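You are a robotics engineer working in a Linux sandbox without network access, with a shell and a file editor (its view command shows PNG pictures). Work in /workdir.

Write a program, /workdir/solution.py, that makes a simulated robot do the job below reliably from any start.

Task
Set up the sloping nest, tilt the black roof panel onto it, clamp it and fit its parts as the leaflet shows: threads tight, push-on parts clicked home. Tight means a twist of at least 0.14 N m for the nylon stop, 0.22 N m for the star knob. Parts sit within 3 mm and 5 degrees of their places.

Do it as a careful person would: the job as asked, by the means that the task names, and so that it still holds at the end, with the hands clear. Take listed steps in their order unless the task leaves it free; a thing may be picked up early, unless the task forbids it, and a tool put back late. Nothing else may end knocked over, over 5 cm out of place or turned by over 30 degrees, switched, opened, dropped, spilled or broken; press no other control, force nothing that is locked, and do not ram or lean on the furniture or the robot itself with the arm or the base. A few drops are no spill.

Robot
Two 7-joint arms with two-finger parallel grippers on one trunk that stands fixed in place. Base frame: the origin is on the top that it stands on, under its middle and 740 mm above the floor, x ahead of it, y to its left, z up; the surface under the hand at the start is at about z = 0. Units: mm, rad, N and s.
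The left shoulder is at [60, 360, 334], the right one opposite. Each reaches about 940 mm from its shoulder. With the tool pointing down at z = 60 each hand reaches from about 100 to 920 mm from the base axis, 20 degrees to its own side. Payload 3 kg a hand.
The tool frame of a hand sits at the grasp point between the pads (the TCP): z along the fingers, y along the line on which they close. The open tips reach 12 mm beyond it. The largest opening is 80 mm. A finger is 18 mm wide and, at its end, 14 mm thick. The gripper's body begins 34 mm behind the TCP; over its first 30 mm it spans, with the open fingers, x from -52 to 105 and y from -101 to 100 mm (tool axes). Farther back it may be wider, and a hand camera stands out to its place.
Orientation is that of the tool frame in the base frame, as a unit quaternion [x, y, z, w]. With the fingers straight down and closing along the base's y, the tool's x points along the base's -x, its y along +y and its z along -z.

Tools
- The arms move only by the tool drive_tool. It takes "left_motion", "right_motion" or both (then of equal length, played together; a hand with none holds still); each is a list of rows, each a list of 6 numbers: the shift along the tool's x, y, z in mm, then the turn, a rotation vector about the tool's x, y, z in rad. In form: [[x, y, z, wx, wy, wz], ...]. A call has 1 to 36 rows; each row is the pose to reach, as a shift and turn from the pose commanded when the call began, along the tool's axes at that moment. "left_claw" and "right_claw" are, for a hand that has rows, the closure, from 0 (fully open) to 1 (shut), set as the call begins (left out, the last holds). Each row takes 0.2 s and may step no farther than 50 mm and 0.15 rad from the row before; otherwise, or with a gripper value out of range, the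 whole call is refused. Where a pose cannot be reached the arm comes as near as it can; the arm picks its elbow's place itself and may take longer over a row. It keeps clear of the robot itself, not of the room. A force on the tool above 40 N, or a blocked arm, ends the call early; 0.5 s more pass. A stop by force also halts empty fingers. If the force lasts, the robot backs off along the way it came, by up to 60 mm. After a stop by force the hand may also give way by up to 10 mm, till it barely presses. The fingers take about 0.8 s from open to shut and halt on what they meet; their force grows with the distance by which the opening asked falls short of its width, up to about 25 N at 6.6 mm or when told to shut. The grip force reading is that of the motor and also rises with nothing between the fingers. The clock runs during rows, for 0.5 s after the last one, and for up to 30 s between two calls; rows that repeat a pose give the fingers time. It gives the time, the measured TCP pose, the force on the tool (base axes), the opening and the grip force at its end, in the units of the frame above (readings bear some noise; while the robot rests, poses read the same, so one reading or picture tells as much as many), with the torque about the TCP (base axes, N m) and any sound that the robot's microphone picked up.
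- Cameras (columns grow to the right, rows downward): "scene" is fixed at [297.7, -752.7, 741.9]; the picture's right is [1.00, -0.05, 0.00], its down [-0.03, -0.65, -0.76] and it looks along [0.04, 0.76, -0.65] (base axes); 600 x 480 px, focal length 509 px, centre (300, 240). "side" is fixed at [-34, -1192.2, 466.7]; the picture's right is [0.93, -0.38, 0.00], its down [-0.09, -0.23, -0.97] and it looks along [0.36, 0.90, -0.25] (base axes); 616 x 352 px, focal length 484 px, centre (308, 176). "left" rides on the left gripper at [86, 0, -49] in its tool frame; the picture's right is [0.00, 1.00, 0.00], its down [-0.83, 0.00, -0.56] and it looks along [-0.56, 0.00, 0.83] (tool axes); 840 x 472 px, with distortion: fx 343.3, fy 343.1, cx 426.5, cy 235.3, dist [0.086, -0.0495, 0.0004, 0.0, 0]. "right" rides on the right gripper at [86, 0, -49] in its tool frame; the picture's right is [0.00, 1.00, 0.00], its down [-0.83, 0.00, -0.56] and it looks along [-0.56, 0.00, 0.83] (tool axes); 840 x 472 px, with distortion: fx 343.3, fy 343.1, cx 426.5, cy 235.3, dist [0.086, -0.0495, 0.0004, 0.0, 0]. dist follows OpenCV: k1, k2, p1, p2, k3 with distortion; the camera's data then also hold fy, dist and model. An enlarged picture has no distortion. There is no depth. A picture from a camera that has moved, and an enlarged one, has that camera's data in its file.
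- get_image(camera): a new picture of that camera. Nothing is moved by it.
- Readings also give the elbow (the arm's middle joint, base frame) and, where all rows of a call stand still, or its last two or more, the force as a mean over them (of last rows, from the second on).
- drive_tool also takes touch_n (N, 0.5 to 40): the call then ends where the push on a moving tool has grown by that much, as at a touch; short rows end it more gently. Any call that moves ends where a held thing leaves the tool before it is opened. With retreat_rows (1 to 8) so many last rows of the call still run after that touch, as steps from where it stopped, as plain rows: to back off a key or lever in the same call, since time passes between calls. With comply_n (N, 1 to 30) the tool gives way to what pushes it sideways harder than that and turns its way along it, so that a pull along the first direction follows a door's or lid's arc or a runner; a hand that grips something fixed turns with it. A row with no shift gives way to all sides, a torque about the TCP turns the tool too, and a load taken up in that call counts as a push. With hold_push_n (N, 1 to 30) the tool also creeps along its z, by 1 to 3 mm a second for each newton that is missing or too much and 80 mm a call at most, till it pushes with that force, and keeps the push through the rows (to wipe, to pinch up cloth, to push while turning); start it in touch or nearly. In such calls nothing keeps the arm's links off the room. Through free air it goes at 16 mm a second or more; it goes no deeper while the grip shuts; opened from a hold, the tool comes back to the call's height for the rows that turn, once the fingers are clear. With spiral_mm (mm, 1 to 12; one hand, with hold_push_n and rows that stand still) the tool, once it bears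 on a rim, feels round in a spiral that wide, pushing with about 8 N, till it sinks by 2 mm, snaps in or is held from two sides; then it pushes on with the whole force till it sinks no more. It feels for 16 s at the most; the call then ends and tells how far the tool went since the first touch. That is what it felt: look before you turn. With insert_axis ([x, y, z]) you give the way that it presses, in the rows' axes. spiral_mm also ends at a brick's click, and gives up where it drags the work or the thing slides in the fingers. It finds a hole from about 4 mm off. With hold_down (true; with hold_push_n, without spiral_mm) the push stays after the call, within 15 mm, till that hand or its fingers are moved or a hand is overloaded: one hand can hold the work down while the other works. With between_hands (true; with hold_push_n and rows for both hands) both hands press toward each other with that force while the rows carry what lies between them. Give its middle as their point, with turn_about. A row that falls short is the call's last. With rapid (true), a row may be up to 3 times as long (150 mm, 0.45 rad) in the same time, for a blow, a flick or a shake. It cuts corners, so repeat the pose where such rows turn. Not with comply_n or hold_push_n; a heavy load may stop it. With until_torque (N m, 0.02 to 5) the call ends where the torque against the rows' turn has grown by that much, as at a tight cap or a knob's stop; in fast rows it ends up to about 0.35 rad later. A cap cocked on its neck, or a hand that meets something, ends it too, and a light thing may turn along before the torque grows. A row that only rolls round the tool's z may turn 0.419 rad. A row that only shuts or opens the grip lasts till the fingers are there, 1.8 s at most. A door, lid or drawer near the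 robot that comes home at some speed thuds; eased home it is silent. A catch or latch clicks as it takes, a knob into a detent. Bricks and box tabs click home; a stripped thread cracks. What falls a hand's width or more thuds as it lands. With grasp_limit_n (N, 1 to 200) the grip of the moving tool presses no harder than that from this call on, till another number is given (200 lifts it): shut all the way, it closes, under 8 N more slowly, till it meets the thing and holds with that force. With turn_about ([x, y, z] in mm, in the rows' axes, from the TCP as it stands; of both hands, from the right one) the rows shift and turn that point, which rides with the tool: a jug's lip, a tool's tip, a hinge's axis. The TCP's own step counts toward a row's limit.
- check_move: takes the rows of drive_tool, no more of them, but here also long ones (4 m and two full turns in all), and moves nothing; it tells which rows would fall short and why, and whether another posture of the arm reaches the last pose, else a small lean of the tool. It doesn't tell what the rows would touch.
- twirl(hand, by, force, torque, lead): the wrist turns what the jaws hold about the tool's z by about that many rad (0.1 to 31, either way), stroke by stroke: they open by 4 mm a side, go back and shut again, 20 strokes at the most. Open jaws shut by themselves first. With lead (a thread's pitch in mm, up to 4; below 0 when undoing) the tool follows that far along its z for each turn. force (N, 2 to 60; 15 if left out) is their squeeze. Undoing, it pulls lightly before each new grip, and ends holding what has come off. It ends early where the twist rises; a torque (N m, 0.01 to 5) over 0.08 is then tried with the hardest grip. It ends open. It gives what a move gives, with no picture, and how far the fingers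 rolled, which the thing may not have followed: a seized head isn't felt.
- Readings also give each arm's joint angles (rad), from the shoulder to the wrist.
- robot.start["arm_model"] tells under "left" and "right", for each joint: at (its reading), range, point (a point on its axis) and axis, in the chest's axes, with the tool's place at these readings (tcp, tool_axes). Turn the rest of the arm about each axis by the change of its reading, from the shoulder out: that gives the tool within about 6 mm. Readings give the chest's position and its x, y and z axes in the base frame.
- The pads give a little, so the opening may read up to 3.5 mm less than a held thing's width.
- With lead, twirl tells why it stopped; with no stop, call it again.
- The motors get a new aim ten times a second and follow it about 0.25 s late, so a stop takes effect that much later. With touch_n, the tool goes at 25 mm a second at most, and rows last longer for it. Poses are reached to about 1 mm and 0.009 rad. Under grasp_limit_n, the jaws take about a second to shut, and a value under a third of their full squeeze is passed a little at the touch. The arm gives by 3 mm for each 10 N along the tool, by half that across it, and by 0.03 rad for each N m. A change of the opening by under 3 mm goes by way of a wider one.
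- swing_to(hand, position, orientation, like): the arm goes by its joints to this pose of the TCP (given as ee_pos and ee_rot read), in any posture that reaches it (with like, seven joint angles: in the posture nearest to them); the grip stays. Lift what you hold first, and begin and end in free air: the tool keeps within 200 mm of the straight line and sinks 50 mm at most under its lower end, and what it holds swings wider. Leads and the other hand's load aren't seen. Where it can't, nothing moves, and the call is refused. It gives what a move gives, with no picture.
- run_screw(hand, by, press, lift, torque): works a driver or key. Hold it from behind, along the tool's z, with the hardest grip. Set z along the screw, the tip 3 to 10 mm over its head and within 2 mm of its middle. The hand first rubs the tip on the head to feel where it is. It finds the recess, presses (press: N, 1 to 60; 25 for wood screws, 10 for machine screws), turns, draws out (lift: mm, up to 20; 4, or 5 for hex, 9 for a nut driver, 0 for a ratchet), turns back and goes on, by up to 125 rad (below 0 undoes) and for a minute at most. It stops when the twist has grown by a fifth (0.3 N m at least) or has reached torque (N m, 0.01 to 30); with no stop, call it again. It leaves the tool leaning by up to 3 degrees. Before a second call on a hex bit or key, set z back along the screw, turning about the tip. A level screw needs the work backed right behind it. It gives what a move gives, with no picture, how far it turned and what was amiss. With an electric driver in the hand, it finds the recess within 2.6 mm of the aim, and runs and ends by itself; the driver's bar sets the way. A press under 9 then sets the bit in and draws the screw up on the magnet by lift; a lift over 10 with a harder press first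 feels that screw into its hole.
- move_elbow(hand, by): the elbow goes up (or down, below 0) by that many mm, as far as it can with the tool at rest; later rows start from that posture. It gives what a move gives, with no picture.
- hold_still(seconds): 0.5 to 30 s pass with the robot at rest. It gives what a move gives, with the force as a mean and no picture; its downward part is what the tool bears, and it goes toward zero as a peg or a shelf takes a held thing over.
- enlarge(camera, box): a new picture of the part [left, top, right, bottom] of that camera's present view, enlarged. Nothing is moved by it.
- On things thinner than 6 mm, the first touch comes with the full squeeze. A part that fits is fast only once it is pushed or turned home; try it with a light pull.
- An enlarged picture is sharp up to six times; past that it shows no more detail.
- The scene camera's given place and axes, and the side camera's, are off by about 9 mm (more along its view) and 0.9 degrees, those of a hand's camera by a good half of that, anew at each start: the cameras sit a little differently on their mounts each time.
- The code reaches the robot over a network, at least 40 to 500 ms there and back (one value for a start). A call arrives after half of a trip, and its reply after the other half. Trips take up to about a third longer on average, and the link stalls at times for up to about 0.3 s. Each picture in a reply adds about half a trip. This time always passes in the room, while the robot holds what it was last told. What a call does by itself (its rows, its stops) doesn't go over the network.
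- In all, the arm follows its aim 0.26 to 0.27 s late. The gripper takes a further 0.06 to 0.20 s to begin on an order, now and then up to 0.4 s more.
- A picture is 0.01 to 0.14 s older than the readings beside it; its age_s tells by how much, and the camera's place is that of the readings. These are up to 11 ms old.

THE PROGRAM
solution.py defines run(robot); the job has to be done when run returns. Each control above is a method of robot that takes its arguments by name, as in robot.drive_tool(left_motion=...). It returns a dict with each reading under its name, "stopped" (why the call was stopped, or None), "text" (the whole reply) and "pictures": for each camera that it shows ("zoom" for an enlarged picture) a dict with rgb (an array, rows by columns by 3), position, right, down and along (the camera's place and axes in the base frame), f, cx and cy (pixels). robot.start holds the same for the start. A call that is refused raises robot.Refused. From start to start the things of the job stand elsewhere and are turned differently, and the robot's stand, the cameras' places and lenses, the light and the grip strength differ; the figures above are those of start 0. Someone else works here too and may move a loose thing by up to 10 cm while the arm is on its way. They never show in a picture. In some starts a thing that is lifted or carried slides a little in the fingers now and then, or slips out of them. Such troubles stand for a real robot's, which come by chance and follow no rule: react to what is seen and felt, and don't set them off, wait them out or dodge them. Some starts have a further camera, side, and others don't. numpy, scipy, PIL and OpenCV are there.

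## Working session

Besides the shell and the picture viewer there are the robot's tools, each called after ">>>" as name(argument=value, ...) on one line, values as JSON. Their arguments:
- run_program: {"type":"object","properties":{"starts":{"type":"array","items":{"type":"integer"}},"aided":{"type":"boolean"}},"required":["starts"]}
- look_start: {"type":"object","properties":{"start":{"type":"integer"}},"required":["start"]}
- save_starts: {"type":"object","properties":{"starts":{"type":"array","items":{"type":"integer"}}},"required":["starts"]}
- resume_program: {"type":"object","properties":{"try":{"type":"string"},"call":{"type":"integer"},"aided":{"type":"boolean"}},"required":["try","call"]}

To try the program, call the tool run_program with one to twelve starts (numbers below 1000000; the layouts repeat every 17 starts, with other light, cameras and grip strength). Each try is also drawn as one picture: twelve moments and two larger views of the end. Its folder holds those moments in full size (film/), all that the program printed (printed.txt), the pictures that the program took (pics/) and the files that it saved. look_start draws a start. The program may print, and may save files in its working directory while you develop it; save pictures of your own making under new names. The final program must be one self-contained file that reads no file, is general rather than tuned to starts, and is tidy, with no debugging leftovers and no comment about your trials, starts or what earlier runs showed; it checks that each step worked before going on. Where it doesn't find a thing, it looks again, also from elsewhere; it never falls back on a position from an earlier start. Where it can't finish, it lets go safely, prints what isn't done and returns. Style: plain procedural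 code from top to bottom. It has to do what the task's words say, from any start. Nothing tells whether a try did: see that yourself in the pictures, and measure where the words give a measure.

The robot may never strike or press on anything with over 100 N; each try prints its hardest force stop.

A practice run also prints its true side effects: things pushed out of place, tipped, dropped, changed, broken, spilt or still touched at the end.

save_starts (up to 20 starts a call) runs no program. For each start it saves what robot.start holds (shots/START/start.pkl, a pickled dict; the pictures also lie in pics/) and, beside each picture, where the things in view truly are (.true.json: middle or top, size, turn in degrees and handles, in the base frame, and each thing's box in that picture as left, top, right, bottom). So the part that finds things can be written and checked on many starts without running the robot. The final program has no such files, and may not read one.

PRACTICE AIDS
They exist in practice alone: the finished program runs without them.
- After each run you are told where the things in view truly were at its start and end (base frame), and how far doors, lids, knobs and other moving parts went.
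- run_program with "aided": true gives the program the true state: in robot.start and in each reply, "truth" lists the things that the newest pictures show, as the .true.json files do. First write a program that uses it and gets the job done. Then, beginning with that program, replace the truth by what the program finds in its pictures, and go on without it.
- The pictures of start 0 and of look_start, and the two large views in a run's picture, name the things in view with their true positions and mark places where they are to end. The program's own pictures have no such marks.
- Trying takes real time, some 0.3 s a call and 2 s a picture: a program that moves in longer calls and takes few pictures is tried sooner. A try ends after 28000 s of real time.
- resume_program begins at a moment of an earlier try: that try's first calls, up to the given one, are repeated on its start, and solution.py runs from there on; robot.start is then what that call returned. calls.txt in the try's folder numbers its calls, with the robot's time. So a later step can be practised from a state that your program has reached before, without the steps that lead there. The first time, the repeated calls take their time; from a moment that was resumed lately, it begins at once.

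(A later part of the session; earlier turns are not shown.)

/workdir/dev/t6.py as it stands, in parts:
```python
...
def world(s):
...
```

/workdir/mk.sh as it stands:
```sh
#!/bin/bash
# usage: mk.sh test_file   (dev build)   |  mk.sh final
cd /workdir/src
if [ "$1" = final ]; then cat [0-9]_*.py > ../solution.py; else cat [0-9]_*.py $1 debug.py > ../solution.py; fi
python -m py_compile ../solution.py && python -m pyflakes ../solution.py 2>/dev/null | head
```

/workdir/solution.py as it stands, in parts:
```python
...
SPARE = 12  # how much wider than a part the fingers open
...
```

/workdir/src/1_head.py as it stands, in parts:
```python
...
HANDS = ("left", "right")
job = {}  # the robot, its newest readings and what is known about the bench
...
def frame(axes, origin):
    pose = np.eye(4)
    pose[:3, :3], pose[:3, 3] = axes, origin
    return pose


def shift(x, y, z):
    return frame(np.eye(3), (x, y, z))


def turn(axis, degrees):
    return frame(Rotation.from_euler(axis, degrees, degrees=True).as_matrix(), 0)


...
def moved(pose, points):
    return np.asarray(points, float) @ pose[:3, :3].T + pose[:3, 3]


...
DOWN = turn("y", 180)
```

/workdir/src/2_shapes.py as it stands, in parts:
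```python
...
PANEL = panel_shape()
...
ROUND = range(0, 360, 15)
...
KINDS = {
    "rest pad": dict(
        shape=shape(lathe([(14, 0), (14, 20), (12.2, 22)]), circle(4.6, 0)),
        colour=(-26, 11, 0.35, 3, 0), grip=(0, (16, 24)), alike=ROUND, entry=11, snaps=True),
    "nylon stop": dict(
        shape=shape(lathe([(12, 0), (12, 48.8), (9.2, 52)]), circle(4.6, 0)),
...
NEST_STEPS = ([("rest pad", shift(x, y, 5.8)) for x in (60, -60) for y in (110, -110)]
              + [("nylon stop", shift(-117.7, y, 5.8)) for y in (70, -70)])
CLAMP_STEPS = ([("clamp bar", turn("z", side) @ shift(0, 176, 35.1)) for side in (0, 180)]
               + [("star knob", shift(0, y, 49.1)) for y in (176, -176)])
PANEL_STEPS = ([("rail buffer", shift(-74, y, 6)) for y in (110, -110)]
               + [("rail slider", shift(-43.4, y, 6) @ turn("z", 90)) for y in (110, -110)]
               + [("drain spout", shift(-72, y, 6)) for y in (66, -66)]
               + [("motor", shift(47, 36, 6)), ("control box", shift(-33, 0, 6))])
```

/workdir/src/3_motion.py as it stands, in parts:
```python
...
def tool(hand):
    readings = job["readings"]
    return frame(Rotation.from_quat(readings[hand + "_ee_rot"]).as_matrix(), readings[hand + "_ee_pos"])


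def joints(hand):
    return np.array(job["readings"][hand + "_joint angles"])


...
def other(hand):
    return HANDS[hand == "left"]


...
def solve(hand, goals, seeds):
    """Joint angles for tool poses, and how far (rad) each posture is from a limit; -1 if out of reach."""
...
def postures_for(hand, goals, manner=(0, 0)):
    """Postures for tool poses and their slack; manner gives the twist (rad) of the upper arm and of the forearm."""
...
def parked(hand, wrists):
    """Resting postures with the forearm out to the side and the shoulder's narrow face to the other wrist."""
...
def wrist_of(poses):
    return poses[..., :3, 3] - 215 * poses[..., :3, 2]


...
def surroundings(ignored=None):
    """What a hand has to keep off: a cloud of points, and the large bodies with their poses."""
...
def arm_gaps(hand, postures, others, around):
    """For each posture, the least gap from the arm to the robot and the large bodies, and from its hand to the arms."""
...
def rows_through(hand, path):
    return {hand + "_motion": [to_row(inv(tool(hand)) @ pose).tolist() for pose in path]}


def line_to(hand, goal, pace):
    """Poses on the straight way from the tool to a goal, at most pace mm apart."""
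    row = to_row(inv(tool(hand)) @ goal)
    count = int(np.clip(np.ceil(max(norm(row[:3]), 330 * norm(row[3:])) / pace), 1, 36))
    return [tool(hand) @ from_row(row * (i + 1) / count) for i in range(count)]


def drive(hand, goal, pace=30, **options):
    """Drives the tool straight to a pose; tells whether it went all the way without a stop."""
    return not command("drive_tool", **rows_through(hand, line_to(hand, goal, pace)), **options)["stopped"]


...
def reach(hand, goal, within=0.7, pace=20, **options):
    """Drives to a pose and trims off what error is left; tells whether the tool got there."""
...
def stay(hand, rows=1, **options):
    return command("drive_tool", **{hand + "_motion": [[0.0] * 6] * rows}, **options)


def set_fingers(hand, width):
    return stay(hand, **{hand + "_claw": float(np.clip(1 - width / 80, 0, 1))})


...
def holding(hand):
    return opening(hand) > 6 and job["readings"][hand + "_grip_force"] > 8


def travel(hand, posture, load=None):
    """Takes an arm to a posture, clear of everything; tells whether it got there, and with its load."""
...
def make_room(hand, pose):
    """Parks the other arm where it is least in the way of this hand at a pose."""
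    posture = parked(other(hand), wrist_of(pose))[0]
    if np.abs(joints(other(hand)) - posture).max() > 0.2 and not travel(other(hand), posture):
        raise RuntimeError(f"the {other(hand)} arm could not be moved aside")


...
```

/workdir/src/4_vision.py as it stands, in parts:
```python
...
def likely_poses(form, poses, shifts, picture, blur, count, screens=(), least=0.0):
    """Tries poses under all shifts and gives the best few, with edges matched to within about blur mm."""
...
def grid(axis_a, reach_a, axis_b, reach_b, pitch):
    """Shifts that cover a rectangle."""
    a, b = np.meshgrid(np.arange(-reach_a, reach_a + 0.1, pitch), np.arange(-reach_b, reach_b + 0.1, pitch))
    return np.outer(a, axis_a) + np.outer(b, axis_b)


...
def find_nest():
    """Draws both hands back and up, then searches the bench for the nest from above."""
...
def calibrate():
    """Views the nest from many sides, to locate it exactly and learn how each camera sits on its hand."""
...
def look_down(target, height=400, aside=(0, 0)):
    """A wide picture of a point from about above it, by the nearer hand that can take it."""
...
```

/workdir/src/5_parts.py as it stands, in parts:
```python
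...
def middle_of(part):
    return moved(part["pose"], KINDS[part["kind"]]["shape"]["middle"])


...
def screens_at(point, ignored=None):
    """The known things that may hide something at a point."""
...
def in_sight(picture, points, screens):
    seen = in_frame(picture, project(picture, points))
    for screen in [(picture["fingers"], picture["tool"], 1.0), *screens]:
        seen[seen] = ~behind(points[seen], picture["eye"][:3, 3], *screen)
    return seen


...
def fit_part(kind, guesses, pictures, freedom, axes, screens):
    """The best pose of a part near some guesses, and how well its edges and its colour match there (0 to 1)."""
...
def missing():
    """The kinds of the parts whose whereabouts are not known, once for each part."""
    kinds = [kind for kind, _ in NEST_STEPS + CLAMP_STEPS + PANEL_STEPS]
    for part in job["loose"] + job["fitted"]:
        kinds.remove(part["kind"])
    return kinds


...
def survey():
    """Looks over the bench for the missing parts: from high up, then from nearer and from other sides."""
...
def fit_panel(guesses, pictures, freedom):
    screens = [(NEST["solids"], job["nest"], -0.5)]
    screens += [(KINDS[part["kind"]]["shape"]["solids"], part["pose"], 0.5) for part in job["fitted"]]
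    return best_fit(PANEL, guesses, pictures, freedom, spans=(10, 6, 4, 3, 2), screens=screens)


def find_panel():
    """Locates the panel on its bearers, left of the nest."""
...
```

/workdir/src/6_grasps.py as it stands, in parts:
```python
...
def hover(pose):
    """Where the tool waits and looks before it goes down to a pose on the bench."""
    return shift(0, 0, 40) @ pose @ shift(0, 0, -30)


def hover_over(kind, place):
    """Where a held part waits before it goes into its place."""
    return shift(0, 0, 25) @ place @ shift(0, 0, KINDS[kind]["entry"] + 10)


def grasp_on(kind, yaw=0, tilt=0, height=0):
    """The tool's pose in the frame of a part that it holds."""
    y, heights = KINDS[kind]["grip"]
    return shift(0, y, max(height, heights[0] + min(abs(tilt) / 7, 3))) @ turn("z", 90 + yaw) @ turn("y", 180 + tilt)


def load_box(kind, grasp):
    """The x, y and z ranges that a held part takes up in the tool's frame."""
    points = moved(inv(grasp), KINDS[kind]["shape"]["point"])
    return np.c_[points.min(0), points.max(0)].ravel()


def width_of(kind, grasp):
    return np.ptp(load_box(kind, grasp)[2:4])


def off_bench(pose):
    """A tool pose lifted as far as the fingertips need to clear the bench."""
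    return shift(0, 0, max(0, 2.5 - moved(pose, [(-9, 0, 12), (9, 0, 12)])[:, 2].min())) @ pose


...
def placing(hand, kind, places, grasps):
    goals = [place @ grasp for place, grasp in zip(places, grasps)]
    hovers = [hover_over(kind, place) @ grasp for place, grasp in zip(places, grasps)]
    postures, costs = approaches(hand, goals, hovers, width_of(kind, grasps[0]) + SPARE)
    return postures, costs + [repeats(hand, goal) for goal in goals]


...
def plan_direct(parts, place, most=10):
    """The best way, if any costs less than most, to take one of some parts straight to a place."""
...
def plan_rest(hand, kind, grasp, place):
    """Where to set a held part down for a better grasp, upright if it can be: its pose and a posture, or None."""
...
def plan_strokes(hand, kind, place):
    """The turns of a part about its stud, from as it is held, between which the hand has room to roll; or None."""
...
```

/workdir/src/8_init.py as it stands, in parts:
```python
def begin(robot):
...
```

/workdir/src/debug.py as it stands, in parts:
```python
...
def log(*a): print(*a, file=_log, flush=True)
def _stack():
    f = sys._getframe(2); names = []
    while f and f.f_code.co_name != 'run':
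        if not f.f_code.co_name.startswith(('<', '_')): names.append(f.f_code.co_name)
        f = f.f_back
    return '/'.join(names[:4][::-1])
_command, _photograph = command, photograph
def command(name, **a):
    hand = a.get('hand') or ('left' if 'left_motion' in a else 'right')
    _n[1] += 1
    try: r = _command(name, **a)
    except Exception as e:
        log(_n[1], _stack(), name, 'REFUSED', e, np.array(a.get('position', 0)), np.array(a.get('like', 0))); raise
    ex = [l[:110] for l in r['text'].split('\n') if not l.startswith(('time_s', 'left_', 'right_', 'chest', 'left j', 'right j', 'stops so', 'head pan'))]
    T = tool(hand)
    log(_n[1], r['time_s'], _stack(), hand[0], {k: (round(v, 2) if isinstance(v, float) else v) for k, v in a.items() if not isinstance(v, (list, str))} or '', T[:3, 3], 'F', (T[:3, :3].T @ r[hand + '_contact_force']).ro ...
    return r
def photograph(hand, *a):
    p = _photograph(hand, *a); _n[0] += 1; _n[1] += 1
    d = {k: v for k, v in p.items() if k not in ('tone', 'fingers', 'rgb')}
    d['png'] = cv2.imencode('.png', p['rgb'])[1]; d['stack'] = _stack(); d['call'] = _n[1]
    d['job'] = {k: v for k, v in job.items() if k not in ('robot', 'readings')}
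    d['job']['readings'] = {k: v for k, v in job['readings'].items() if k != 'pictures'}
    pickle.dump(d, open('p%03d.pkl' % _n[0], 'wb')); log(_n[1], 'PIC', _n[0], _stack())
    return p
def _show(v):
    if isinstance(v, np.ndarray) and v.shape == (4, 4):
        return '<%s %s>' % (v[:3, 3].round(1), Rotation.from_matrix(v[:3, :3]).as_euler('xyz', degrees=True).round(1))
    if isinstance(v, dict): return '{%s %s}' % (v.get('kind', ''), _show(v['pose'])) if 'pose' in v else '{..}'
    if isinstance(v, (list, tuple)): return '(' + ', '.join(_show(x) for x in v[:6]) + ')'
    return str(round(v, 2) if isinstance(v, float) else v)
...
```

```bash
cd /workdir && cat > src/7_handling.py <<'EOF'
# ---------------------------------------------------------------- taking and carrying a part

def forget(part):
    job["loose"] = [known for known in job["loose"] if known is not part]


def confirm(part, picture):
    """Corrects a loose part's pose from a near picture; tells whether it may still be there."""
    form, screens = KINDS[part["kind"]]["shape"], screens_at(middle_of(part), part)
    if in_sight(picture, moved(part["pose"], form["cloud"]), screens).mean() < 0.3:
        return True
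    pivot = shift(*middle_of(part))
    spin = 0 if KINDS[part["kind"]]["alike"] is ROUND and abs(part["pose"][2, 2]) > 0.99 else 15
    poses = [pivot @ turn("z", angle) @ inv(pivot) @ part["pose"] for angle in range(-spin, spin + 1, 3)]
    guesses = likely_poses(form, poses, grid((1, 0, 0), 8, (0, 1, 0), 8, 0.8), picture, 0.8, 2, screens)
    pose, match = fit_part(part["kind"], guesses + [part["pose"]], [picture], (3, 3, 0.02, 0.02, 0.02, spin / 2 + 0.01),
                           np.eye(4), screens)
    if match > 0.45:
        part["pose"] = pose
    return match > 0.45


def pick(plan):
    """Takes a loose part as planned and lifts it; tells whether it is in the hand."""
    part, hand, aim = plan["part"], plan["hand"], plan["grasp"] @ plan["skew"]
    make_room(hand, part["pose"] @ aim)
    set_fingers(hand, plan["width"])
    if not travel(hand, plan["posture"]) or not can_reach(hand, part["pose"] @ aim):
        job["failed"].append((hand, part["pose"] @ aim))
        return False
    there = confirm(part, photograph(hand))
    forget(part)
    if not there:
        return False
    goal = part["pose"] @ aim
    way_in = hover(goal)[:3, 3] - goal[:3, 3]
    reach(hand, hover(goal), 2)
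    if (drive(hand, shift(*0.45 * way_in) @ goal, 5, touch_n=6) and drive(hand, goal, 5, touch_n=6)
            and reach(hand, goal, touch_n=6)):
        set_fingers(hand, 0)
    if not holding(hand):
        job["failed"].append((hand, goal))
    drive(hand, hover(goal), 10)
    return holding(hand)


def in_hand(hand, kind, grasp):
    """The grasp on a held part as the hand's camera shows it, or None."""
    form, now, expected = KINDS[kind]["shape"], tool(hand), inv(grasp)
    picture = photograph(hand, moved(now @ expected, form["cloud"]))
    poses = [now @ turn("y", tilt) @ expected for tilt in range(-24, 25, 4)]
    guesses = likely_poses(form, poses, grid(now[:3, 0], 12, now[:3, 2], 12, 0.75), picture, 0.6, 3)
    pose, match = fit_part(kind, guesses + [now @ expected], [picture], (2, 0.5, 2, 0.5, 4, 0.5), now, [])
    return inv(pose) @ now if match > 0.4 else None


def carry(hand, kind, grasp, place):
    """Brings a held part over its place; gives the place turned as the part will go in, or None."""
    places = [place @ turn("z", step) for step in KINDS[kind]["alike"]]
    for _ in range(3):
        postures, costs = placing(hand, kind, places, [grasp] * len(places))
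        i = np.argmin(costs)
        if costs[i] == np.inf:
            break
        make_room(hand, places[i] @ grasp)
        if travel(hand, postures[i], load_box(kind, grasp)) and can_reach(hand, places[i] @ grasp):
            return places[i]
        if not holding(hand):
            break
        job["failed"].append((hand, places[i] @ grasp))
    return None


def set_down(hand, kind, grasp, place):
    """Stands a held part on a free spot of the bench, from where it can be taken better."""
    for _ in range(3):
        rest, posture = plan_rest(hand, kind, grasp, place) or (None, None)
        if rest is None:
            break
        make_room(hand, rest @ grasp)
        arrived = travel(hand, posture, load_box(kind, grasp))
        if not holding(hand):
            return
        if arrived:
            seen = in_hand(hand, kind, grasp)
            goal = off_bench(rest @ (grasp if seen is None else seen))
            drive(hand, shift(0, 0, 25) @ goal, 15)
            drive(hand, shift(0, 0, -6) @ goal, 2.5, touch_n=3)
            set_fingers(hand, width_of(kind, grasp) + 2 * SPARE)
            drive(hand, hover(goal), 12)
            job["loose"].append(dict(kind=kind, pose=rest))
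            return
        job["failed"].append((hand, rest @ grasp))
    raise RuntimeError(f"no spot was found to set the {kind} down")


# ---------------------------------------------------------------- fitting a part

def height_over(place, pose):
    return (inv(place) @ pose)[2, 3]


def insert(hand, kind, grasp, place):
    """Lowers a held part into its place and pushes it home; tells whether it went in."""
    spec, held = KINDS[kind], inv(grasp)
    axis, deep = (-held[:3, 2]).tolist(), spec["entry"] - 3.5 if "torque" in spec else 2.5
    reach(hand, place @ shift(0, 0, spec["entry"] + 3) @ grasp, 0.4, 10)
    job["heard"] = []
    drive(hand, place @ shift(0, 0, -2) @ grasp, 2, touch_n=4)
    log('   h touch', _show(inv(place) @ tool(hand) @ held))
    stay(hand, 8, hold_push_n=10, insert_axis=axis)
    log('   h push', _show(inv(place) @ tool(hand) @ held))
    if height_over(place, tool(hand) @ held) > deep:
        stay(hand, 4, hold_push_n=18, spiral_mm=4, insert_axis=axis)
        log('   h spiral', _show(inv(place) @ tool(hand) @ held))
    if "snaps" in spec and not job["heard"]:
        stay(hand, 8, hold_push_n=22, insert_axis=axis)
        log('   h push2', _show(inv(place) @ tool(hand) @ held))
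    return height_over(place, tool(hand) @ held) < deep


def tighten(hand, kind, place):
    """Screws down the part between the open fingers, stroke by stroke; tells whether it came tight."""
    across = (inv(place) @ tool(hand))[:2, 1]
    place = place @ turn("z", np.degrees(np.arctan2(-across[1], -across[0])))
    height = KINDS[kind]["entry"] - 5
    first, last = plan_strokes(hand, kind, place @ shift(0, 0, height)) or (0, 30)
    roll = 0
    for _ in range(80):
        grasps = [turn("z", -angle) @ grasp_on(kind) for angle in np.linspace(roll, first, int(abs(roll - first) / 90) + 2)]
        for grasp in grasps[1:-1]:
            drive(hand, place @ shift(0, 0, height) @ grasp, 45)
        if not reach(hand, place @ shift(0, 0, height) @ grasps[-1], 0.8, 45):
            break
        reply = command("twirl", hand=hand, by=float(np.radians(last - first)), force=20, torque=KINDS[kind]["torque"], lead=1.5)
        height, roll = max(0, height_over(place, tool(hand) @ inv(grasp_on(kind)))), last
        log('   h twirl', _show(inv(place) @ tool(hand) @ inv(grasp_on(kind))))
        if "rose to the torque" in reply["text"]:
            return True
    return False


def seen_at(hand, kind, place):
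    """Where a hand's picture shows a part at its place, or None."""
    form = KINDS[kind]["shape"]
    picture, screens = photograph(hand, moved(place, form["cloud"])), screens_at(place[:3, 3])
    poses = [place @ turn("z", spin) for spin in (range(0, 60, 6) if kind == "star knob" else (0,))]
    guesses = likely_poses(form, poses, np.outer(np.arange(-1, 12, 0.5), place[:3, 2]), picture, 0.8, 2, screens)
    pose, match = fit_part(kind, guesses, [picture], (0.5, 0.5, 3, 1, 1, 3), place, screens)
    print(kind, _show(inv(place) @ pose) if match else None, round(match, 2), job["heard"])
    return pose if match > 0.4 else None


def fit(kind, place):
    """Finds a part, brings it to its place and fastens it there."""
    for _ in range(12):
        if not any(part["kind"] == kind for part in job["loose"]):
            survey()
        parts = [part for part in job["loose"] if part["kind"] == kind]
        if not parts:
            raise RuntimeError(f"a {kind} was not found")
        direct = plan_direct(parts, place)
        plan = direct or next(filter(None, map(plan_any, parts)), None)
        if not plan or not pick(plan):
            print('pick failed', kind, bool(plan))
            continue
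        hand, grasp = plan["hand"], plan["grasp"]
        turned = carry(hand, kind, grasp, place) if direct else None
        if not holding(hand):
            print('lost', kind)
            continue
        seen = None if turned is None else in_hand(hand, kind, grasp)
        if seen is None:
            print('relay', kind, bool(direct), turned is not None)
            set_down(hand, kind, grasp, place)
            continue
        log('   in hand', _show(grasp @ inv(seen)))
        went = insert(hand, kind, seen, turned)
        set_fingers(hand, width_of(kind, grasp) + SPARE)
        if "torque" in KINDS[kind]:
            went = went, tighten(hand, kind, turned)
        drive(hand, hover_over(kind, turned) @ shift(0, 0, 10) @ inv(turned) @ tool(hand), 10)
        print(went, end=' ')
        seen_at(hand, kind, turned)
        job["fitted"].append(dict(kind=kind, pose=turned))
        return
    raise RuntimeError(f"a {kind} could not be fitted")


# ---------------------------------------------------------------- the panel

PANEL_PLACE = shift(-0.7, 0, 27.8)
# One finger on the motor's dowel and one on the high edge: the firm hold that is nearest to the panel's middle.
PANEL_GRASP = shift(44, 19, 6.3) @ turn("y", 6) @ turn("z", -90) @ DOWN @ shift(0, 30.5, -12)
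PANEL_WIDTH = 61


def view_panel():
    """Measures the panel's pose from two sides."""
    middle = job["panel"][:3, 3]
    pictures = [look_down(middle, 290, (-110, y)) for y in (70, -70)]
    pictures = [picture for picture in pictures if picture]
    pose, support = fit_panel([job["panel"]], pictures, (5, 5, 5, 2, 2, 2))
    print('panel', _show(inv(job["nest"]) @ pose), round(support, 2))
    job["panel"] = pose


def place_panel():
    hand, place = "left", job["nest"] @ PANEL_PLACE
    make_room(hand, place @ PANEL_GRASP)
    options = []
    for grasp in (PANEL_GRASP, PANEL_GRASP @ turn("z", 180)):
        posture, slack = postures_for(hand, [hover(job["panel"] @ grasp)])
        final, final_slack = solve(hand, [place @ grasp], posture)
        log('   panel option', posture, slack, final, final_slack)
        options.append((min(slack[0], final_slack[0]) - (abs(final - posture)[0, 6] > 3.2), grasp, posture[0]))
    _, grasp, posture = max(options, key=lambda option: option[0])
    travel(hand, posture)
    set_fingers(hand, PANEL_WIDTH + 10)
    start, support = fit_panel([job["panel"]], [photograph(hand)], (2, 2, 1, 0.3, 0.3, 1))
    reach(hand, start @ grasp @ shift(0, 0, -15), 0.4)
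    drive(hand, start @ grasp @ shift(0, 0, 2), 1.5, touch_n=2.5)
    log('   panel touch', _show(inv(start @ grasp) @ tool(hand)))
    set_fingers(hand, 0)
    job["panel"] = None
    drive(hand, shift(0, 0, 15) @ start @ grasp, 3)
    aside = job["nest"] @ shift(3, 400, 80)
    drive(hand, frame(start[:3, :3], (*aside[:2, 3], 110)) @ grasp, 10)
    drive(hand, aside @ grasp, 18)
    drive(hand, job["nest"] @ shift(3, 0, 80) @ grasp, 14)
    pose, support = fit_panel([tool(hand) @ inv(grasp)], [photograph(hand, moved(tool(hand) @ inv(grasp), PANEL["cloud"]))], (2, 2, 2, 2, 2, 2))
    log('   panel in hand', _show(grasp @ inv(tool(hand)) @ pose), support)
    grasp = inv(pose) @ tool(hand)
    reach(hand, place @ shift(3, 0, 36) @ grasp, 0.4)
    drive(hand, place @ shift(2.5, 0, 4) @ grasp, 3, touch_n=5)
    drive(hand, place @ shift(0.3, 0, 2) @ grasp, 1, touch_n=5)
    drive(hand, place @ shift(0, 0, -3) @ grasp, 1, touch_n=6)
    log('   panel down', _show(inv(place) @ tool(hand) @ inv(grasp)))
    set_fingers(hand, PANEL_WIDTH + 10)
    drive(hand, hover(tool(hand)), 12)
    job["panel"] = place
    view_panel()


EOF
cat > src/t_all.py <<'EOF'
TRACE=['fit_panel','fit_part_','plan_direct','plan_any','plan_strokes','confirm','discover','in_hand']
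TRACE.remove('fit_part_')
def run(robot):
    begin(robot); find_nest(); calibrate(); find_panel(); survey()
    print('missing',missing())
    for kind,place in NEST_STEPS: fit(kind,job['nest']@place)
    place_panel()
    for kind,place in CLAMP_STEPS: fit(kind,job['nest']@place)
    view_panel()
    for kind,place in PANEL_STEPS: fit(kind,job['panel']@place)
    view_panel()
    for hand in HANDS: make_room(hand,shift(900,0,0))
EOF
python - <<'EOF'
s=open('/workdir/src/debug.py').read()
s=s.replace("if 'pose' in v else '{..}'","if 'pose' in v else '{%s %s cost %.1f grasp %s q%s}' % (_show(v['part']), v['hand'], v['cost'], _show(v['grasp']), v['posture']) if 'part' in v else '{..}'")
s=s.replace("_command, _photograph = command, photograph","""_command, _photograph, _can_reach = command, photograph, can_reach
def can_reach(hand, goal):
    _n[1] += 1; t = job['robot'].check_move(**rows_through(hand, line_to(hand, goal, 15)))['text']
    if 'fall short' in t: log(_n[1], _stack(), 'CANNOT', [l for l in t.split('\\n') if 'short' in l], _show(goal), joints(hand))
    return 'fall short' not in t""")
s=s.replace("np.array(a.get('like', 0))); raise","np.array(a.get('like', 0))); _n[1] -= 1; raise")
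open('/workdir/src/debug.py','w').write(s)
EOF
cat > /tmp/x.py <<'EOF'
exec(open('/workdir/dev/t6.py').read().split("#MAIN")[0])
for s in (0,3,4,1):
    world(s); place=job['nest']@PANEL_PLACE; start=job['panel']; job['panel']=None; aside=job["nest"] @ shift(3, 400, 80)
    for hand in HANDS:
      for grasp in (PANEL_GRASP, PANEL_GRASP @ turn("z", 180)):
        q,sl=postures_for(hand,[hover(start@grasp)]); out=[]
        for p in (start,frame(start[:3, :3], (*aside[:2, 3], 110)),aside,*[job['nest']@shift(3,y,80) for y in (300,200,100,0)],place):
            q,sl=solve(hand,[p@grasp],q); out.append('%.2f/%.1f/%.0f'%(sl[0],q[0,6],arm_gaps(hand,q,parked(other(hand),wrist_of(p@grasp)),surroundings())[0]))
        print(s,hand,*out)
EOF
python /tmp/x.py; ./mk.sh t_all.py
```

```text
0 left 0.20/-0.8/117 0.20/-0.7/164 0.12/-2.1/153 0.06/-1.6/154 0.10/-1.1/162 0.24/-0.7/187 0.44/-0.4/193 0.51/-0.2/141
0 left -0.24/2.3/117 -0.17/-3.8/163 0.12/1.0/152 0.06/1.5/153 0.10/2.0/161 -0.19/-3.8/187 0.11/-3.5/193 0.29/-3.4/141
0 right -1.00/1.2/43 -1.00/1.2/16 -1.00/-3.5/46 0.14/-3.5/79 0.19/-3.5/143 0.23/-3.4/193 0.25/-3.4/193 0.26/-3.4/141
0 right -1.00/-1.9/45 -1.00/-1.9/18 -1.00/-0.4/44 -0.44/-0.4/76 -1.00/-0.5/-17 -1.00/-0.7/-25 -1.00/-0.9/-49 -1.00/-1.0/-46
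3 left 0.34/-0.9/137 0.39/-0.9/201 0.28/-2.6/174 0.14/-2.2/147 0.07/-1.8/143 0.10/-1.3/160 0.23/-0.8/184 0.32/-0.5/141
3 left -0.16/2.2/137 -0.21/2.3/201 0.28/0.6/174 0.14/0.9/146 0.07/1.3/142 0.10/1.8/160 -0.23/2.3/184 0.04/-3.6/141
3 right -1.00/1.3/20 -1.00/1.3/-4 -1.00/-3.5/19 -1.00/-3.5/44 0.13/-3.5/78 0.17/-3.5/142 0.22/-3.4/193 0.21/-3.4/141
3 right -1.00/-1.9/20 -1.00/-1.9/-4 -1.00/-0.3/19 -1.00/-0.4/44 0.28/-0.4/78 1.00/-0.3/142 1.09/-0.3/193 1.12/-0.3/141
4 left 0.14/-1.0/102 0.17/-0.8/158 0.06/-2.4/133 -1.00/-2.0/130 -1.00/-1.6/137 0.02/-1.2/135 0.20/-0.7/179 0.27/-0.3/141
4 left -0.06/2.1/103 -0.21/2.3/158 0.06/0.7/131 -1.00/1.1/126 -1.00/1.5/131 0.02/1.9/131 -0.25/-3.9/174 0.14/-3.5/141
4 right -1.00/1.3/3 -1.00/1.3/-25 -1.00/-3.4/-22 -1.00/-3.5/21 0.23/-3.4/75 0.29/-3.4/146 0.35/-3.3/193 0.36/-3.3/141
4 right -1.00/-1.8/4 -1.00/-1.8/-24 -1.00/-0.3/-23 -1.00/-0.3/20 0.85/-0.3/75 1.18/-0.2/146 0.84/-0.2/193 0.86/-0.2/141
1 left 0.33/-1.0/132 0.40/-1.0/200 0.27/-2.8/168 0.07/-2.5/127 -1.00/-2.2/114 -1.00/-1.8/115 0.04/-1.4/123 0.07/-1.4/128
1 left -0.02/2.1/132 -0.06/2.1/200 0.27/0.4/168 0.07/0.6/126 -1.00/0.9/113 -1.00/1.3/114 0.04/1.7/122 0.07/1.7/126
1 right -1.00/1.3/-13 -1.00/1.3/-39 -1.00/-3.4/-21 -1.00/-3.4/-23 -1.00/-3.5/21 0.22/-3.4/75 0.28/-3.4/145 0.28/-3.4/141
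1 right -1.00/-1.8/-13 -1.00/-1.8/-39 -1.00/-0.3/-21 -1.00/-0.3/-23 -1.00/-0.3/21 0.85/-0.3/75 1.18/-0.2/145 1.20/-0.2/141
```

```bash
cd /workdir && python - <<'EOF'
s=open('/workdir/src/7_handling.py').read()
s=s.replace('shift(3, 400, 80)','shift(60, 400, 80)').replace('''    drive(hand, job["nest"] @ shift(3, 0, 80) @ grasp, 14)
''','''    drive(hand, job["nest"] @ shift(60, 0, 80) @ grasp, 14)
    drive(hand, job["nest"] @ shift(6, 0, 72) @ grasp, 10)
''')
open('/workdir/src/7_handling.py','w').write(s)
EOF
./mk.sh t_all.py
```

```text
(no output)
```

>>> run_program(starts=[0,1,3])

```text
start 0: the program ran to its end; ended at 1857 s after 859 calls; force stops 7, the hardest at 43 N; side effects: tn spout1 on the floor; picture: runs/014_start0/film.png
truly, at the start (base frame, mm): black roof panel middle [395.0, 405.0, 46.0], turned 0.0 degrees; clamp bar middle [194.0, -102.0, 7.0], turned -106.0 degrees; rail slider middle [413.0, -352.0, 18.0], turned -126.0 degrees; clamp bar middle [252.0, -316.0, 7.0], turned -80.0 degrees; rail slider middle [306.0, -306.0, 18.0], turned -101.0 degrees; rest pad middle [161.0, 163.0, 11.0], turned -95.0 degrees; rest pad middle [295.0, 133.0, 11.0], turned -78.0 degrees; rest pad middle [216.0, 150.0, 11.0], turned -64.0 degrees; rest pad middle [211.0, 50.0, 11.0], turned -63.0 degrees; nylon stop middle [205.0, -38.0, 26.0], turned -115.0 degrees; nylon stop middle [272.0, -118.0, 26.0], turned -94.0 degrees; star knob middle [319.0, -200.0, 15.0], turned -109.0 degrees; rail buffer middle [508.0, -207.0, 17.0], turned -67.0 degrees; drain spout middle [444.0, -216.0, 17.0], turned -80.0 degrees; star knob middle [206.0, -175.0, 15.0], turned -117.0 degrees; rail buffer middle [312.0, -256.0, 17.0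], turned -61.0 degrees
truly, at the end (base frame, mm): black roof panel middle [432.0, 428.0, 46.0], turned -42.0 degrees; clamp bar middle [408.0, 226.0, 148.0], turned 90.0 degrees; rail slider middle [165.0, 116.0, 8.0], turned 74.0 degrees; clamp bar middle [408.0, -125.0, 148.0], turned -90.0 degrees; rail slider middle [367.0, -62.0, 129.0], turned 90.0 degrees; rest pad middle [473.0, -60.0, 157.0], turned -36.0 degrees; rest pad middle [369.0, -60.0, 97.0], turned 14.0 degrees; rest pad middle [473.0, 160.0, 157.0], turned 18.0 degrees; rest pad middle [369.0, 160.0, 97.0], turned -68.0 degrees; nylon stop middle [312.0, 120.0, 81.0], turned -104.0 degrees; nylon stop middle [312.0, -20.0, 81.0], turned -141.0 degrees; star knob middle [398.0, -126.0, 167.0], turned -106.0 degrees; rail buffer middle [296.0, 138.0, 8.0], turned -160.0 degrees; drain spout middle [338.0, -23.0, 79.0], turned 39.0 degrees; star knob middle [398.0, 226.0, 167.0], turned 13.0 degrees; rail buffer middle [298.0, -60.0, 17.0], turned -18.0 degrees
missing []
True rest pad <[ 0.4  0.1 -0.4] [-0.1 -0.3 -0.1]> 0.96 ['heard: snap']
True rest pad <[ 0.4  0.4 -0.2] [ 0.1 -0.3 -0.1]> 0.95 ['heard: snap']
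True rest pad <[ 0.4  0.1 -0.2] [ 0.1 -0.4 -0.2]> 0.94 ['heard: snap']
True rest pad <[ 0.7  0.  -0. ] [-0.  -0.1 -0.1]> 0.97 ['heard: snap']
(np.True_, True) nylon stop <[0.7 0.2 0.3] [ 0.2 -0.3 -0.4]> 0.94 []
(np.True_, True) nylon stop <[-0.2  0.2  0.2] [-0.5  0.2 -0.1]> 0.94 []
panel <[-2.3  0.1 28.4] [ 0.  -0.9 -0.6]> 0.04
True clamp bar <[-0.4  0.6 -0.5] [ 0.1 -0.   0.1]> 0.91 []
relay clamp bar False False
True clamp bar <[ 0.8  0.1 -0.4] [0.3 0.  0.3]> 0.99 []
(np.True_, True) star knob <[-0.1  0.3 -0. ] [ 0.1 -0.3 41.4]> 0.8 []
(np.True_, True) star knob <[ 0.4  0.1 -0.3] [-0.4 -0.2 42.4]> 0.76 []
panel <[-2.9  0.7 28.7] [-1.  -1.6  0.1]> 0.03
True rail buffer None 0.0 []
True rail buffer <[0.1 0.  1. ] [-0.2  0.2  0. ]> 0.04 []
True rail slider <[ 0.5 -0.1  5.1] [-0.  -0.   1.8]> 0.02 []
True rail slider <[1.  0.1 4.7] [ 0.2 -1.4 -1.9]> 0.42 []
True drain spout None 0.0 []
True drain spout <[0.1 0.  0.7] [-0.  0.  0.]> 0.01 []
True motor <[ 0.7 -0.   9.5] [-0.  -0.2 -0.5]> 0.11 []
True control box <[0.2 0.1 8.5] [ 0.1  0.1 -1. ]> 0.0 []
panel <[-7.1  0.8 28.8] [-1.  -1.7 -1.1]> 0.07

start 1: the program ran to its end; ended at 1998 s after 942 calls; force stops 1, the hardest at 47 N; side effects: tn stop1 on the floor; picture: runs/014_start1/film.png
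truly, at the start (base frame, mm): black roof panel middle [345.0, 555.0, 46.0], turned 0.0 degrees; clamp bar middle [203.0, -20.0, 7.0], turned -121.0 degrees; rail slider middle [296.0, -157.0, 18.0], turned -80.0 degrees; clamp bar middle [138.0, -40.0, 7.0], turned -99.0 degrees; rail slider middle [351.0, -264.0, 18.0], turned -94.0 degrees; rest pad middle [211.0, 398.0, 11.0], turned -74.0 degrees; rest pad middle [220.0, 305.0, 11.0], turned -91.0 degrees; rest pad middle [220.0, 224.0, 11.0], turned -84.0 degrees; rest pad middle [154.0, 152.0, 11.0], turned -89.0 degrees; nylon stop middle [217.0, 86.0, 26.0], turned -113.0 degrees; nylon stop middle [118.0, 103.0, 26.0], turned -104.0 degrees; star knob middle [269.0, -56.0, 15.0], turned -74.0 degrees; rail buffer middle [318.0, -24.0, 17.0], turned -95.0 degrees; drain spout middle [456.0, -17.0, 17.0], turned -93.0 degrees; star knob middle [231.0, -134.0, 15.0], turned -80.0 degrees; rail buffer middle [320.0, -119.0, 17.0], turned -65.0 degrees
truly, at the end (base frame, mm): black roof panel middle [363.0, 597.0, 46.0], turned -42.0 degrees; clamp bar middle [358.0, 375.0, 148.0], turned 89.0 degrees; rail slider middle [316.0, 311.0, 128.0], turned -90.0 degrees; clamp bar middle [358.0, 26.0, 148.0], turned -90.0 degrees; rail slider middle [315.0, 91.0, 128.0], turned 90.0 degrees; rest pad middle [319.0, 310.0, 97.0], turned -151.0 degrees; rest pad middle [319.0, 90.0, 97.0], turned -127.0 degrees; rest pad middle [423.0, 310.0, 157.0], turned -86.0 degrees; rest pad middle [423.0, 90.0, 157.0], turned -26.0 degrees; nylon stop middle [262.0, 130.0, 81.0], turned -69.0 degrees; nylon stop middle [-243.0, 398.0, -728.0], turned -140.0 degrees; star knob middle [348.0, 376.0, 167.0], turned -111.0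 degrees; rail buffer middle [212.0, 57.0, 8.0], turned 133.0 degrees; drain spout middle [55.0, 76.0, 10.0], turned -81.0 degrees; star knob middle [348.0, 24.0, 167.0], turned -112.0 degrees; rail buffer middle [189.0, 306.0, 8.0], turned -83.0 degrees
missing []
True rest pad <[ 0.2 -0.  -0.3] [-0.  -0.6 -0.1]> 0.91 ['heard: snap']
True rest pad <[ 0.4  0.3 -0.4] [ 0.  -0.3 -0.1]> 0.99 ['heard: snap']
relay rest pad False False
True rest pad <[ 0.1 -0.3  0.2] [ 0.1 -0.1  0.1]> 0.91 ['heard: snap']
relay rest pad False False
True rest pad <[-0.5 -0.   0. ] [ 0.  -0.  -0.1]> 0.96 ['heard: snap']
(np.False_, False) nylon stop <[-0.1  0.  -0.2] [0.  0.1 0.1]> 0.4 []
(np.True_, True) nylon stop <[ 0.4 -0.   0.5] [-0.1 -0.4  0.5]> 0.96 []
panel <[-2.5  0.3 27.4] [-0.1 -0.2 -0. ]> 0.03
True clamp bar <[-0.9 -0.3 -0.8] [ 0.2  0.1 -0.9]> 0.98 []
True clamp bar <[ 0.9 -0.5 -1.4] [ 0.8 -0.   0.1]> 0.78 []
(np.True_, True) star knob <[-0.2 -0.1 -0.4] [-0.3  0.  35.8]> 0.78 []
(np.True_, True) star knob <[ 0.1  0.2 -0.8] [-0.1 -0.3 35.3]> 0.78 []
panel <[-3.7 -0.  25.1] [-0.1  0.1 -0.1]> 0.02
True rail buffer None 0.0 []
pick failed rail buffer True
True rail buffer None 0.0 []
True rail slider <[ 0.8  0.1 -2.2] [-0.1  0.   1.6]> 0.59 []
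True rail slider <[-0.8 -0.2 -1.4] [-0.1  0.5  1.6]> 0.6 []
True drain spout None 0.0 []
relay drain spout False False
True drain spout None 0.0 []
True motor <[ 0.5 -0.2 -1.7] [-0.7 -0.2 -0.7]> 0.05 []
True control box <[ 0.  -0.   9.1] [-0.1 -0.   0.2]> 0.0 []
panel <[-3.6  1.4 25.1] [-0.1  0.2 -0.1]> 0.04

start 3: the program ran to its end; ended at 1869 s after 865 calls; force stops 0; side effects: tn spout1 on the floor; picture: runs/014_start3/film.png
truly, at the start (base frame, mm): black roof panel middle [395.0, 505.0, 46.0], turned 0.0 degrees; clamp bar middle [295.0, -50.0, 7.0], turned -106.0 degrees; rail slider middle [412.0, -251.0, 18.0], turned -99.0 degrees; clamp bar middle [236.0, -78.0, 7.0], turned -84.0 degrees; rail slider middle [237.0, -172.0, 18.0], turned -77.0 degrees; rest pad middle [174.0, 294.0, 11.0], turned -124.0 degrees; rest pad middle [269.0, 257.0, 11.0], turned -123.0 degrees; rest pad middle [301.0, 198.0, 11.0], turned -60.0 degrees; rest pad middle [298.0, 137.0, 11.0], turned -89.0 degrees; nylon stop middle [184.0, 170.0, 26.0], turned -114.0 degrees; nylon stop middle [196.0, 35.0, 26.0], turned -124.0 degrees; star knob middle [309.0, -121.0, 15.0], turned -101.0 degrees; rail buffer middle [383.0, -90.0, 17.0], turned -63.0 degrees; drain spout middle [528.0, -85.0, 17.0], turned -126.0 degrees; star knob middle [298.0, -183.0, 15.0], turned -106.0 degrees; rail buffer middle [403.0, -180.0, 17.0], turned -57.0 degrees
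truly, at the end (base frame, mm): black roof panel middle [418.0, 540.0, 46.0], turned -42.0 degrees; clamp bar middle [408.0, -26.0, 148.0], turned -90.0 degrees; rail slider middle [258.0, 301.0, 8.0], turned 122.0 degrees; clamp bar middle [408.0, 326.0, 148.0], turned 90.0 degrees; rail slider middle [369.0, 39.0, 130.0], turned -90.0 degrees; rest pad middle [369.0, 260.0, 97.0], turned -146.0 degrees; rest pad middle [473.0, 260.0, 157.0], turned -122.0 degrees; rest pad middle [369.0, 40.0, 97.0], turned -70.0 degrees; rest pad middle [473.0, 40.0, 157.0], turned -152.0 degrees; nylon stop middle [312.0, 220.0, 81.0], turned -56.0 degrees; nylon stop middle [312.0, 80.0, 81.0], turned -49.0 degrees; star knob middle [398.0, 326.0, 167.0], turned -104.0 degrees; rail buffer middle [260.0, 26.0, 8.0], turned -71.0 degrees; drain spout middle [338.0, 80.0, 79.0], turned 30.0 degrees; star knob middle [398.0, -26.0, 167.0], turned -106.0 degrees; rail buffer middle [286.0, 250.0, 17.0], turned 66.0 degrees
missing []
True rest pad <[ 0.3 -0.4 -0.2] [-0.  -0.5 -0.2]> 0.88 ['heard: snap']
True rest pad <[-0.1 -0.3 -0.2] [-0.   0.2  0.3]> 0.87 ['heard: snap']
True rest pad <[-0.2 -0.  -0.2] [-0.1 -0.2  0.2]> 0.85 ['heard: snap']
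True rest pad <[-0.2 -0.3 -0.6] [-0.1  0.5  0. ]> 0.86 ['heard: snap']
(np.True_, True) nylon stop <[-0.1  0.4 -0.2] [ 0.5  0.2 -0.1]> 0.98 []
(np.True_, True) nylon stop <[ 0.  -0.5  0.1] [-0.3 -0.2  0.2]> 0.96 []
panel <[-1.8 -0.  28.3] [-0.1 -0.2 -0.3]> 0.03
True clamp bar <[-0.6  0.5 -0.5] [ 0.4 -0.2 -0. ]> 0.92 []
relay clamp bar False False
True clamp bar <[ 0.8  0.5 -0.2] [0.2 0.4 0.4]> 0.83 []
(np.True_, True) star knob <[-0.3 -0.2 -0.4] [-0.1  0.1 44.6]> 0.79 []
(np.True_, True) star knob <[0.1 0.5 0.1] [ 0.3 -0.3 41.5]> 0.77 []
panel <[-2.4 -0.7 25.8] [ 0.9  0.6 -0.3]> 0.03
True rail buffer <[ 0.   0.  -1.7] [ 0. -0.  0.]> 0.01 []
True rail buffer None 0.0 []
True rail slider <[-0.3 -0.1  8.8] [-0.1 -0.1 -2.2]> 0.03 []
True rail slider <[ 0.2 -0.3 -3.5] [-0.1  0.6  0.5]> 0.8 []
True drain spout None 0.0 []
True drain spout None 0.0 []
True motor <[ 0.6  0.1 -0.5] [-0.  -0.1 -1. ]> 0.06 []
True control box <[0.1 0.  8. ] [-0.4  0.1 -1.3]> 0.0 []
panel <[-8.6 -0.6 23.7] [-0.2 -0.4  1.7]> 0.07
```

```bash
cd /workdir && grep -n "place_panel\|panel " runs/014_start0/log.txt | grep -v view_panel | cut -c1-250 | head -22; echo; grep -n "tighten" runs/014_start1/log.txt | head -1; L=$(grep -n "plan_strokes" runs/014_start1/log.txt | head -1 | cut -d: -f1); sed -n "$((L-17)),$((L+9))p" runs/014_start1/log.txt | cut -c1-260; ls -l --time-style=full-iso runs/014_start*/log.txt runs/014_start*/p001.pkl
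```

```text
54:  = fit_panel (<[395.2 405.4  35.2] [-0.   0.1 90. ]>, 0.94) 0.3s
338:   panel option [[-0.38 -0.12 -0.    2.88  0.24  0.43 -0.6 ]] [0.15] [[ 0.37  0.04  0.22  2.53 -0.84  0.32 -0.22]] [0.51]
339:   panel option [[-0.4  -0.12  0.02  2.88  0.25  0.43 -3.75]] [-0.1] [[ 0.36  0.04  0.22  2.53 -0.84  0.32 -3.36]] [0.29]
340:290 588.3 place_panel/travel/swing l  [295.6 -19.5 299.6] F [-0.2 -0.4 -0.3] M [-0.04  0.01 -0.01] w 37.2 0.0 
341:291 590.9 place_panel/travel/swing l  [386.  488.  299.6] F [-0.8  0.9  0.6] M [-0.03  0.01 -0.03] w 37.2 0.0 
342:292 592.5 place_panel/travel/swing l  [375.8 483.5 119.4] F [-0.9  0.8 -0.2] M [-0.01 -0.01  0.  ] w 37.2 0.0 
343:293 593.7 place_panel/set_fingers/stay l {'left_claw': 0.11} [375.9 484.5 119.1] F [-0.3  0.1  0.5] M [-0.02  0.    0.02] w 71.2 0.0 
344:294 PIC 38 place_panel
345:  = fit_panel (<[395.2 405.   35.2] [-0.1  0.1 90.1]>, 0.86) 0.1s
346:295 595.1 place_panel/reach/drive l  [375.3 482.6  65.4] F [ 0.  -0.4  0.3] M [-0.01 -0.01  0.  ] w 71.2 0.1 
347:296 596.0 place_panel/reach/drive l  [376.3 482.5  64.9] F [-0.9  0.5 -1. ] M [ 0.02 -0.01  0.01] w 71.2 0.0 
348:297 596.8 place_panel/reach/drive l  [376.4 481.4  65.3] F [ 0.2 -0.4  1.2] M [0.04 0.02 0.03] w 71.2 0.1 
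349:298 597.6 place_panel/reach/drive l  [376.1 482.6  65.1] F [-0.6 -0.2  0.7] M [ 0.01 -0.02  0.  ] w 71.2 0.0 
350:299 598.4 place_panel/reach/drive l  [375.1 481.5  64.9] F [-0.2 -0.9  0.6] M [ 0.02 -0.   -0.01] w 71.2 0.1 
351:300 601.8 place_panel/drive l {'touch_n': 2.5} [378.1 480.9  49.5] F [-0.5  0.1  0.5] M [ 0.    0.01 -0.03] w 71.2 0.0 ['stopped in row 12 (left hand): the force on the tool changed by as much as was asked; the commanded pose now l']
352:   panel touch <[-2.1  0.4  0.6] [0.1 0.3 0.3]>
353:301 603.3 place_panel/set_fingers/stay l {'left_claw': 1.0} [377.4 480.7  50.1] F [ 2.1 -3.9 -6.3] M [-0.28  0.05 -0.03] w 61.2 24.2 
354:302 605.1 place_panel/drive l  [375.4 480.3  64.1] F [ 0.2 -0.   5.2] M [-0.41  0.06 -0.01] w 61.0 24.6 
355:303 607.6 place_panel/drive l  [422.1 526.5 124.9] F [-0.5  0.1  5.6] M [-0.4   0.13  0.01] w 61.0 24.9 
356:304 612.0 place_panel/drive l  [467.2 492.6 207.1] F [-0.6  0.3  0. ] M [ 0.01 -0.03  0.01] w 0.0 0.2 ['stopped in row 20 (left hand): the held thing left the tool; the commanded pose is now the measured one']
357:305 618.8 place_panel/drive l  [500.8  70.  262.7] F [-1.   0.   0.4] M [-0.02  0.01  0.  ] w 0.0 19.5 
358:306 620.7 place_panel/drive l  [457.1  69.2 228.8] F [ 0.  -0.3 -0. ] M [-0.02 -0.03  0.01] w 0.0 19.9 

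277:242 419.0 fit/tighten/reach/drive r  [260.5 269.5  82.4] F [-0.4 -0.  -0. ] M [0. 0. 0.] w 34.2 0.0 
229 384.6 fit/pick/reach/drive r {'touch_n': 6} [116.9 103.6  27.8] F [-0.6 -0.2 -0. ] M [-0.01 -0.03  0.  ] w 34.0 0.0 
230 385.9 fit/pick/set_fingers/stay r {'right_claw': 1.0} [116.9 103.6  27.7] F [-0.5  0.7 -0.2] M [-0.01 -0.01  0.04] w 23.2 31.4 
231 387.9 fit/pick/drive r  [124.7 104.5  97.2] F [-0.3  0.1  0.4] M [ 0.01 -0.03  0.01] w 22.6 30.9 
232 389.6 carry/make_room/travel/swing l  [239.4 946.5 304.3] F [ 0.1 -0.2 -0.1] M [ 0.05 -0.    0.05] w 47.8 0.0 
233 391.2 fit/carry/travel/swing r  [123.7 105.4 299.7] F [0.8 0.2 0.1] M [0.   0.02 0.01] w 22.6 30.8 
234 393.3 fit/carry/travel/swing r  [250.4 270.8 127.3] F [-0.3  0.6 -1.3] M [-0.05  0.03 -0.  ] w 22.6 30.7 
236 PIC 37 fit/in_hand
  = in_hand <[ 4.   1.  15.9] [-180.    17.4   15. ]> 0.2s
   in hand <[-3.3 -0.9 12.1] [ 0.6 -2.3 -0. ]>
237 395.3 fit/insert/reach/drive r  [255.7 275.  115.7] F [-0.4 -0.1  0.7] M [-0.03 -0.04  0.02] w 23.2 30.5 ['stopped in row 5 (right hand): the force on the tool passed its limit at 47 N (the readings are from after the']
238 396.5 fit/insert/drive r {'touch_n': 4} [256.1 275.5 115.3] F [-0.9 -0.2 -1.1] M [ 0.01 -0.01 -0.01] w 22.9 30.7 ['stopped in row 3 (right hand): the force on the tool changed by as much as was asked; the commanded pose now l']
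   h touch <[ 6.2  7.5 42.7] [ 0.6 -0.9 -0.1]>
239 398.7 fit/insert/stay r {'hold_push_n': 10} [257.1 276.5 115.6] F [-1.5 -0.6 -8.1] M [-0.05 -0.07 -0.02] w 22.9 31.1 
   h push <[ 6.9  8.8 42.5] [ 0.7 -0.9 -0.1]>
240 415.5 fit/insert/stay r {'hold_push_n': 18, 'spiral_mm': 4} [252.8 278.1 112.8] F [-0.2  3.4 -8.4] M [-0.18  0.05  0.02] w 22.8 30.6 ['the right tool went since the first touch: [-4.7, 1.8, -3.0]']
   h spiral <[ 1.6  8.8 42.2] [ 0.2 -1.   1. ]>
241 416.9 fit/set_fingers/stay r {'right_claw': 0.57} [252.6 277.9 112.7] F [-0.1  0.1  0.4] M [-0.03  0.05  0.  ] w 34.2 0.0 
  = plan_strokes (0, 60) 0.0s
242 419.0 fit/tighten/reach/drive r  [260.5 269.5  82.4] F [-0.4 -0.  -0. ] M [0. 0. 0.] w 34.2 0.0 
243 419.8 fit/tighten/reach/drive r  [258.7 269.6  86.7] F [0.1 0.9 0.1] M [ 0.01 -0.02 -0.03] w 34.2 0.1 
244 422.8 fit/tighten r {'by': 1.05, 'force': 20, 'torque': 0.2, 'lead': 1.5} [259.4 270.   86.4] F [ 0.1  0.6 -0.3] M [-0.03 -0.    0.01] w 0.2 0.1 ['fingers rolled: 0.0', 'strokes: 0', 'stopped: the jaws are shut, and hold nothing']
   h twirl <[-0.1 -0.1  6. ] [ 0.1  0.2 -0.1]>
245 424.9 fit/tighten r {'by': 1.05, 'force': 20, 'torque': 0.2, 'lead': 1.5} [259.4 270.   86.4] F [ 0.   0.2 -0.2] M [0.01 0.01 0.04] w 0.2 0.1 ['fingers rolled: 0.0', 'strokes: 0', 'stopped: the jaws are shut, and hold nothing']
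   h twirl <[-0.1 -0.1  6. ] [ 0.1  0.2 -0.1]>
246 427.0 fit/tighten r {'by': 1.05, 'force': 20, 'torque': 0.2, 'lead': 1.5} [259.4 270.   86.4] F [ 0.3 -0.3  0.7] M [ 0.02 -0.01  0.02] w 0.2 0.1 ['fingers rolled: 0.0', 'strokes: 0', 'stopped: the jaws are shut, and hold nothing']
   h twirl <[-0.1 -0.1  6. ] [ 0.1  0.2 -0.1]>
247 429.1 fit/tighten r {'by': 1.05, 'force': 20, 'torque': 0.2, 'lead': 1.5} [259.4 270.   86.4] F [-0.1 -0.  -0.5] M [ 0.01 -0.02 -0.01] w 0.2 0.1 ['fingers rolled: 0.0', 'strokes: 0', 'stopped: the jaws are shut, and hold nothing']
-rw-r--r-- 1 agent agent 106107 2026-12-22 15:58:06.095410192 +0000 runs/014_start0/log.txt
-rw-r--r-- 1 agent agent 446143 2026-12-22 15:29:33.550897346 +0000 runs/014_start0/p001.pkl
-rw-r--r-- 1 agent agent 126954 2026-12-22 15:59:52.285617365 +0000 runs/014_start1/log.txt
-rw-r--r-- 1 agent agent 445516 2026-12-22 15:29:33.233371609 +0000 runs/014_start1/p001.pkl
-rw-r--r-- 1 agent agent 104863 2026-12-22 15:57:53.484520422 +0000 runs/014_start3/log.txt
-rw-r--r-- 1 agent agent 437303 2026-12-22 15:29:33.793373419 +0000 runs/014_start3/p001.pkl
```

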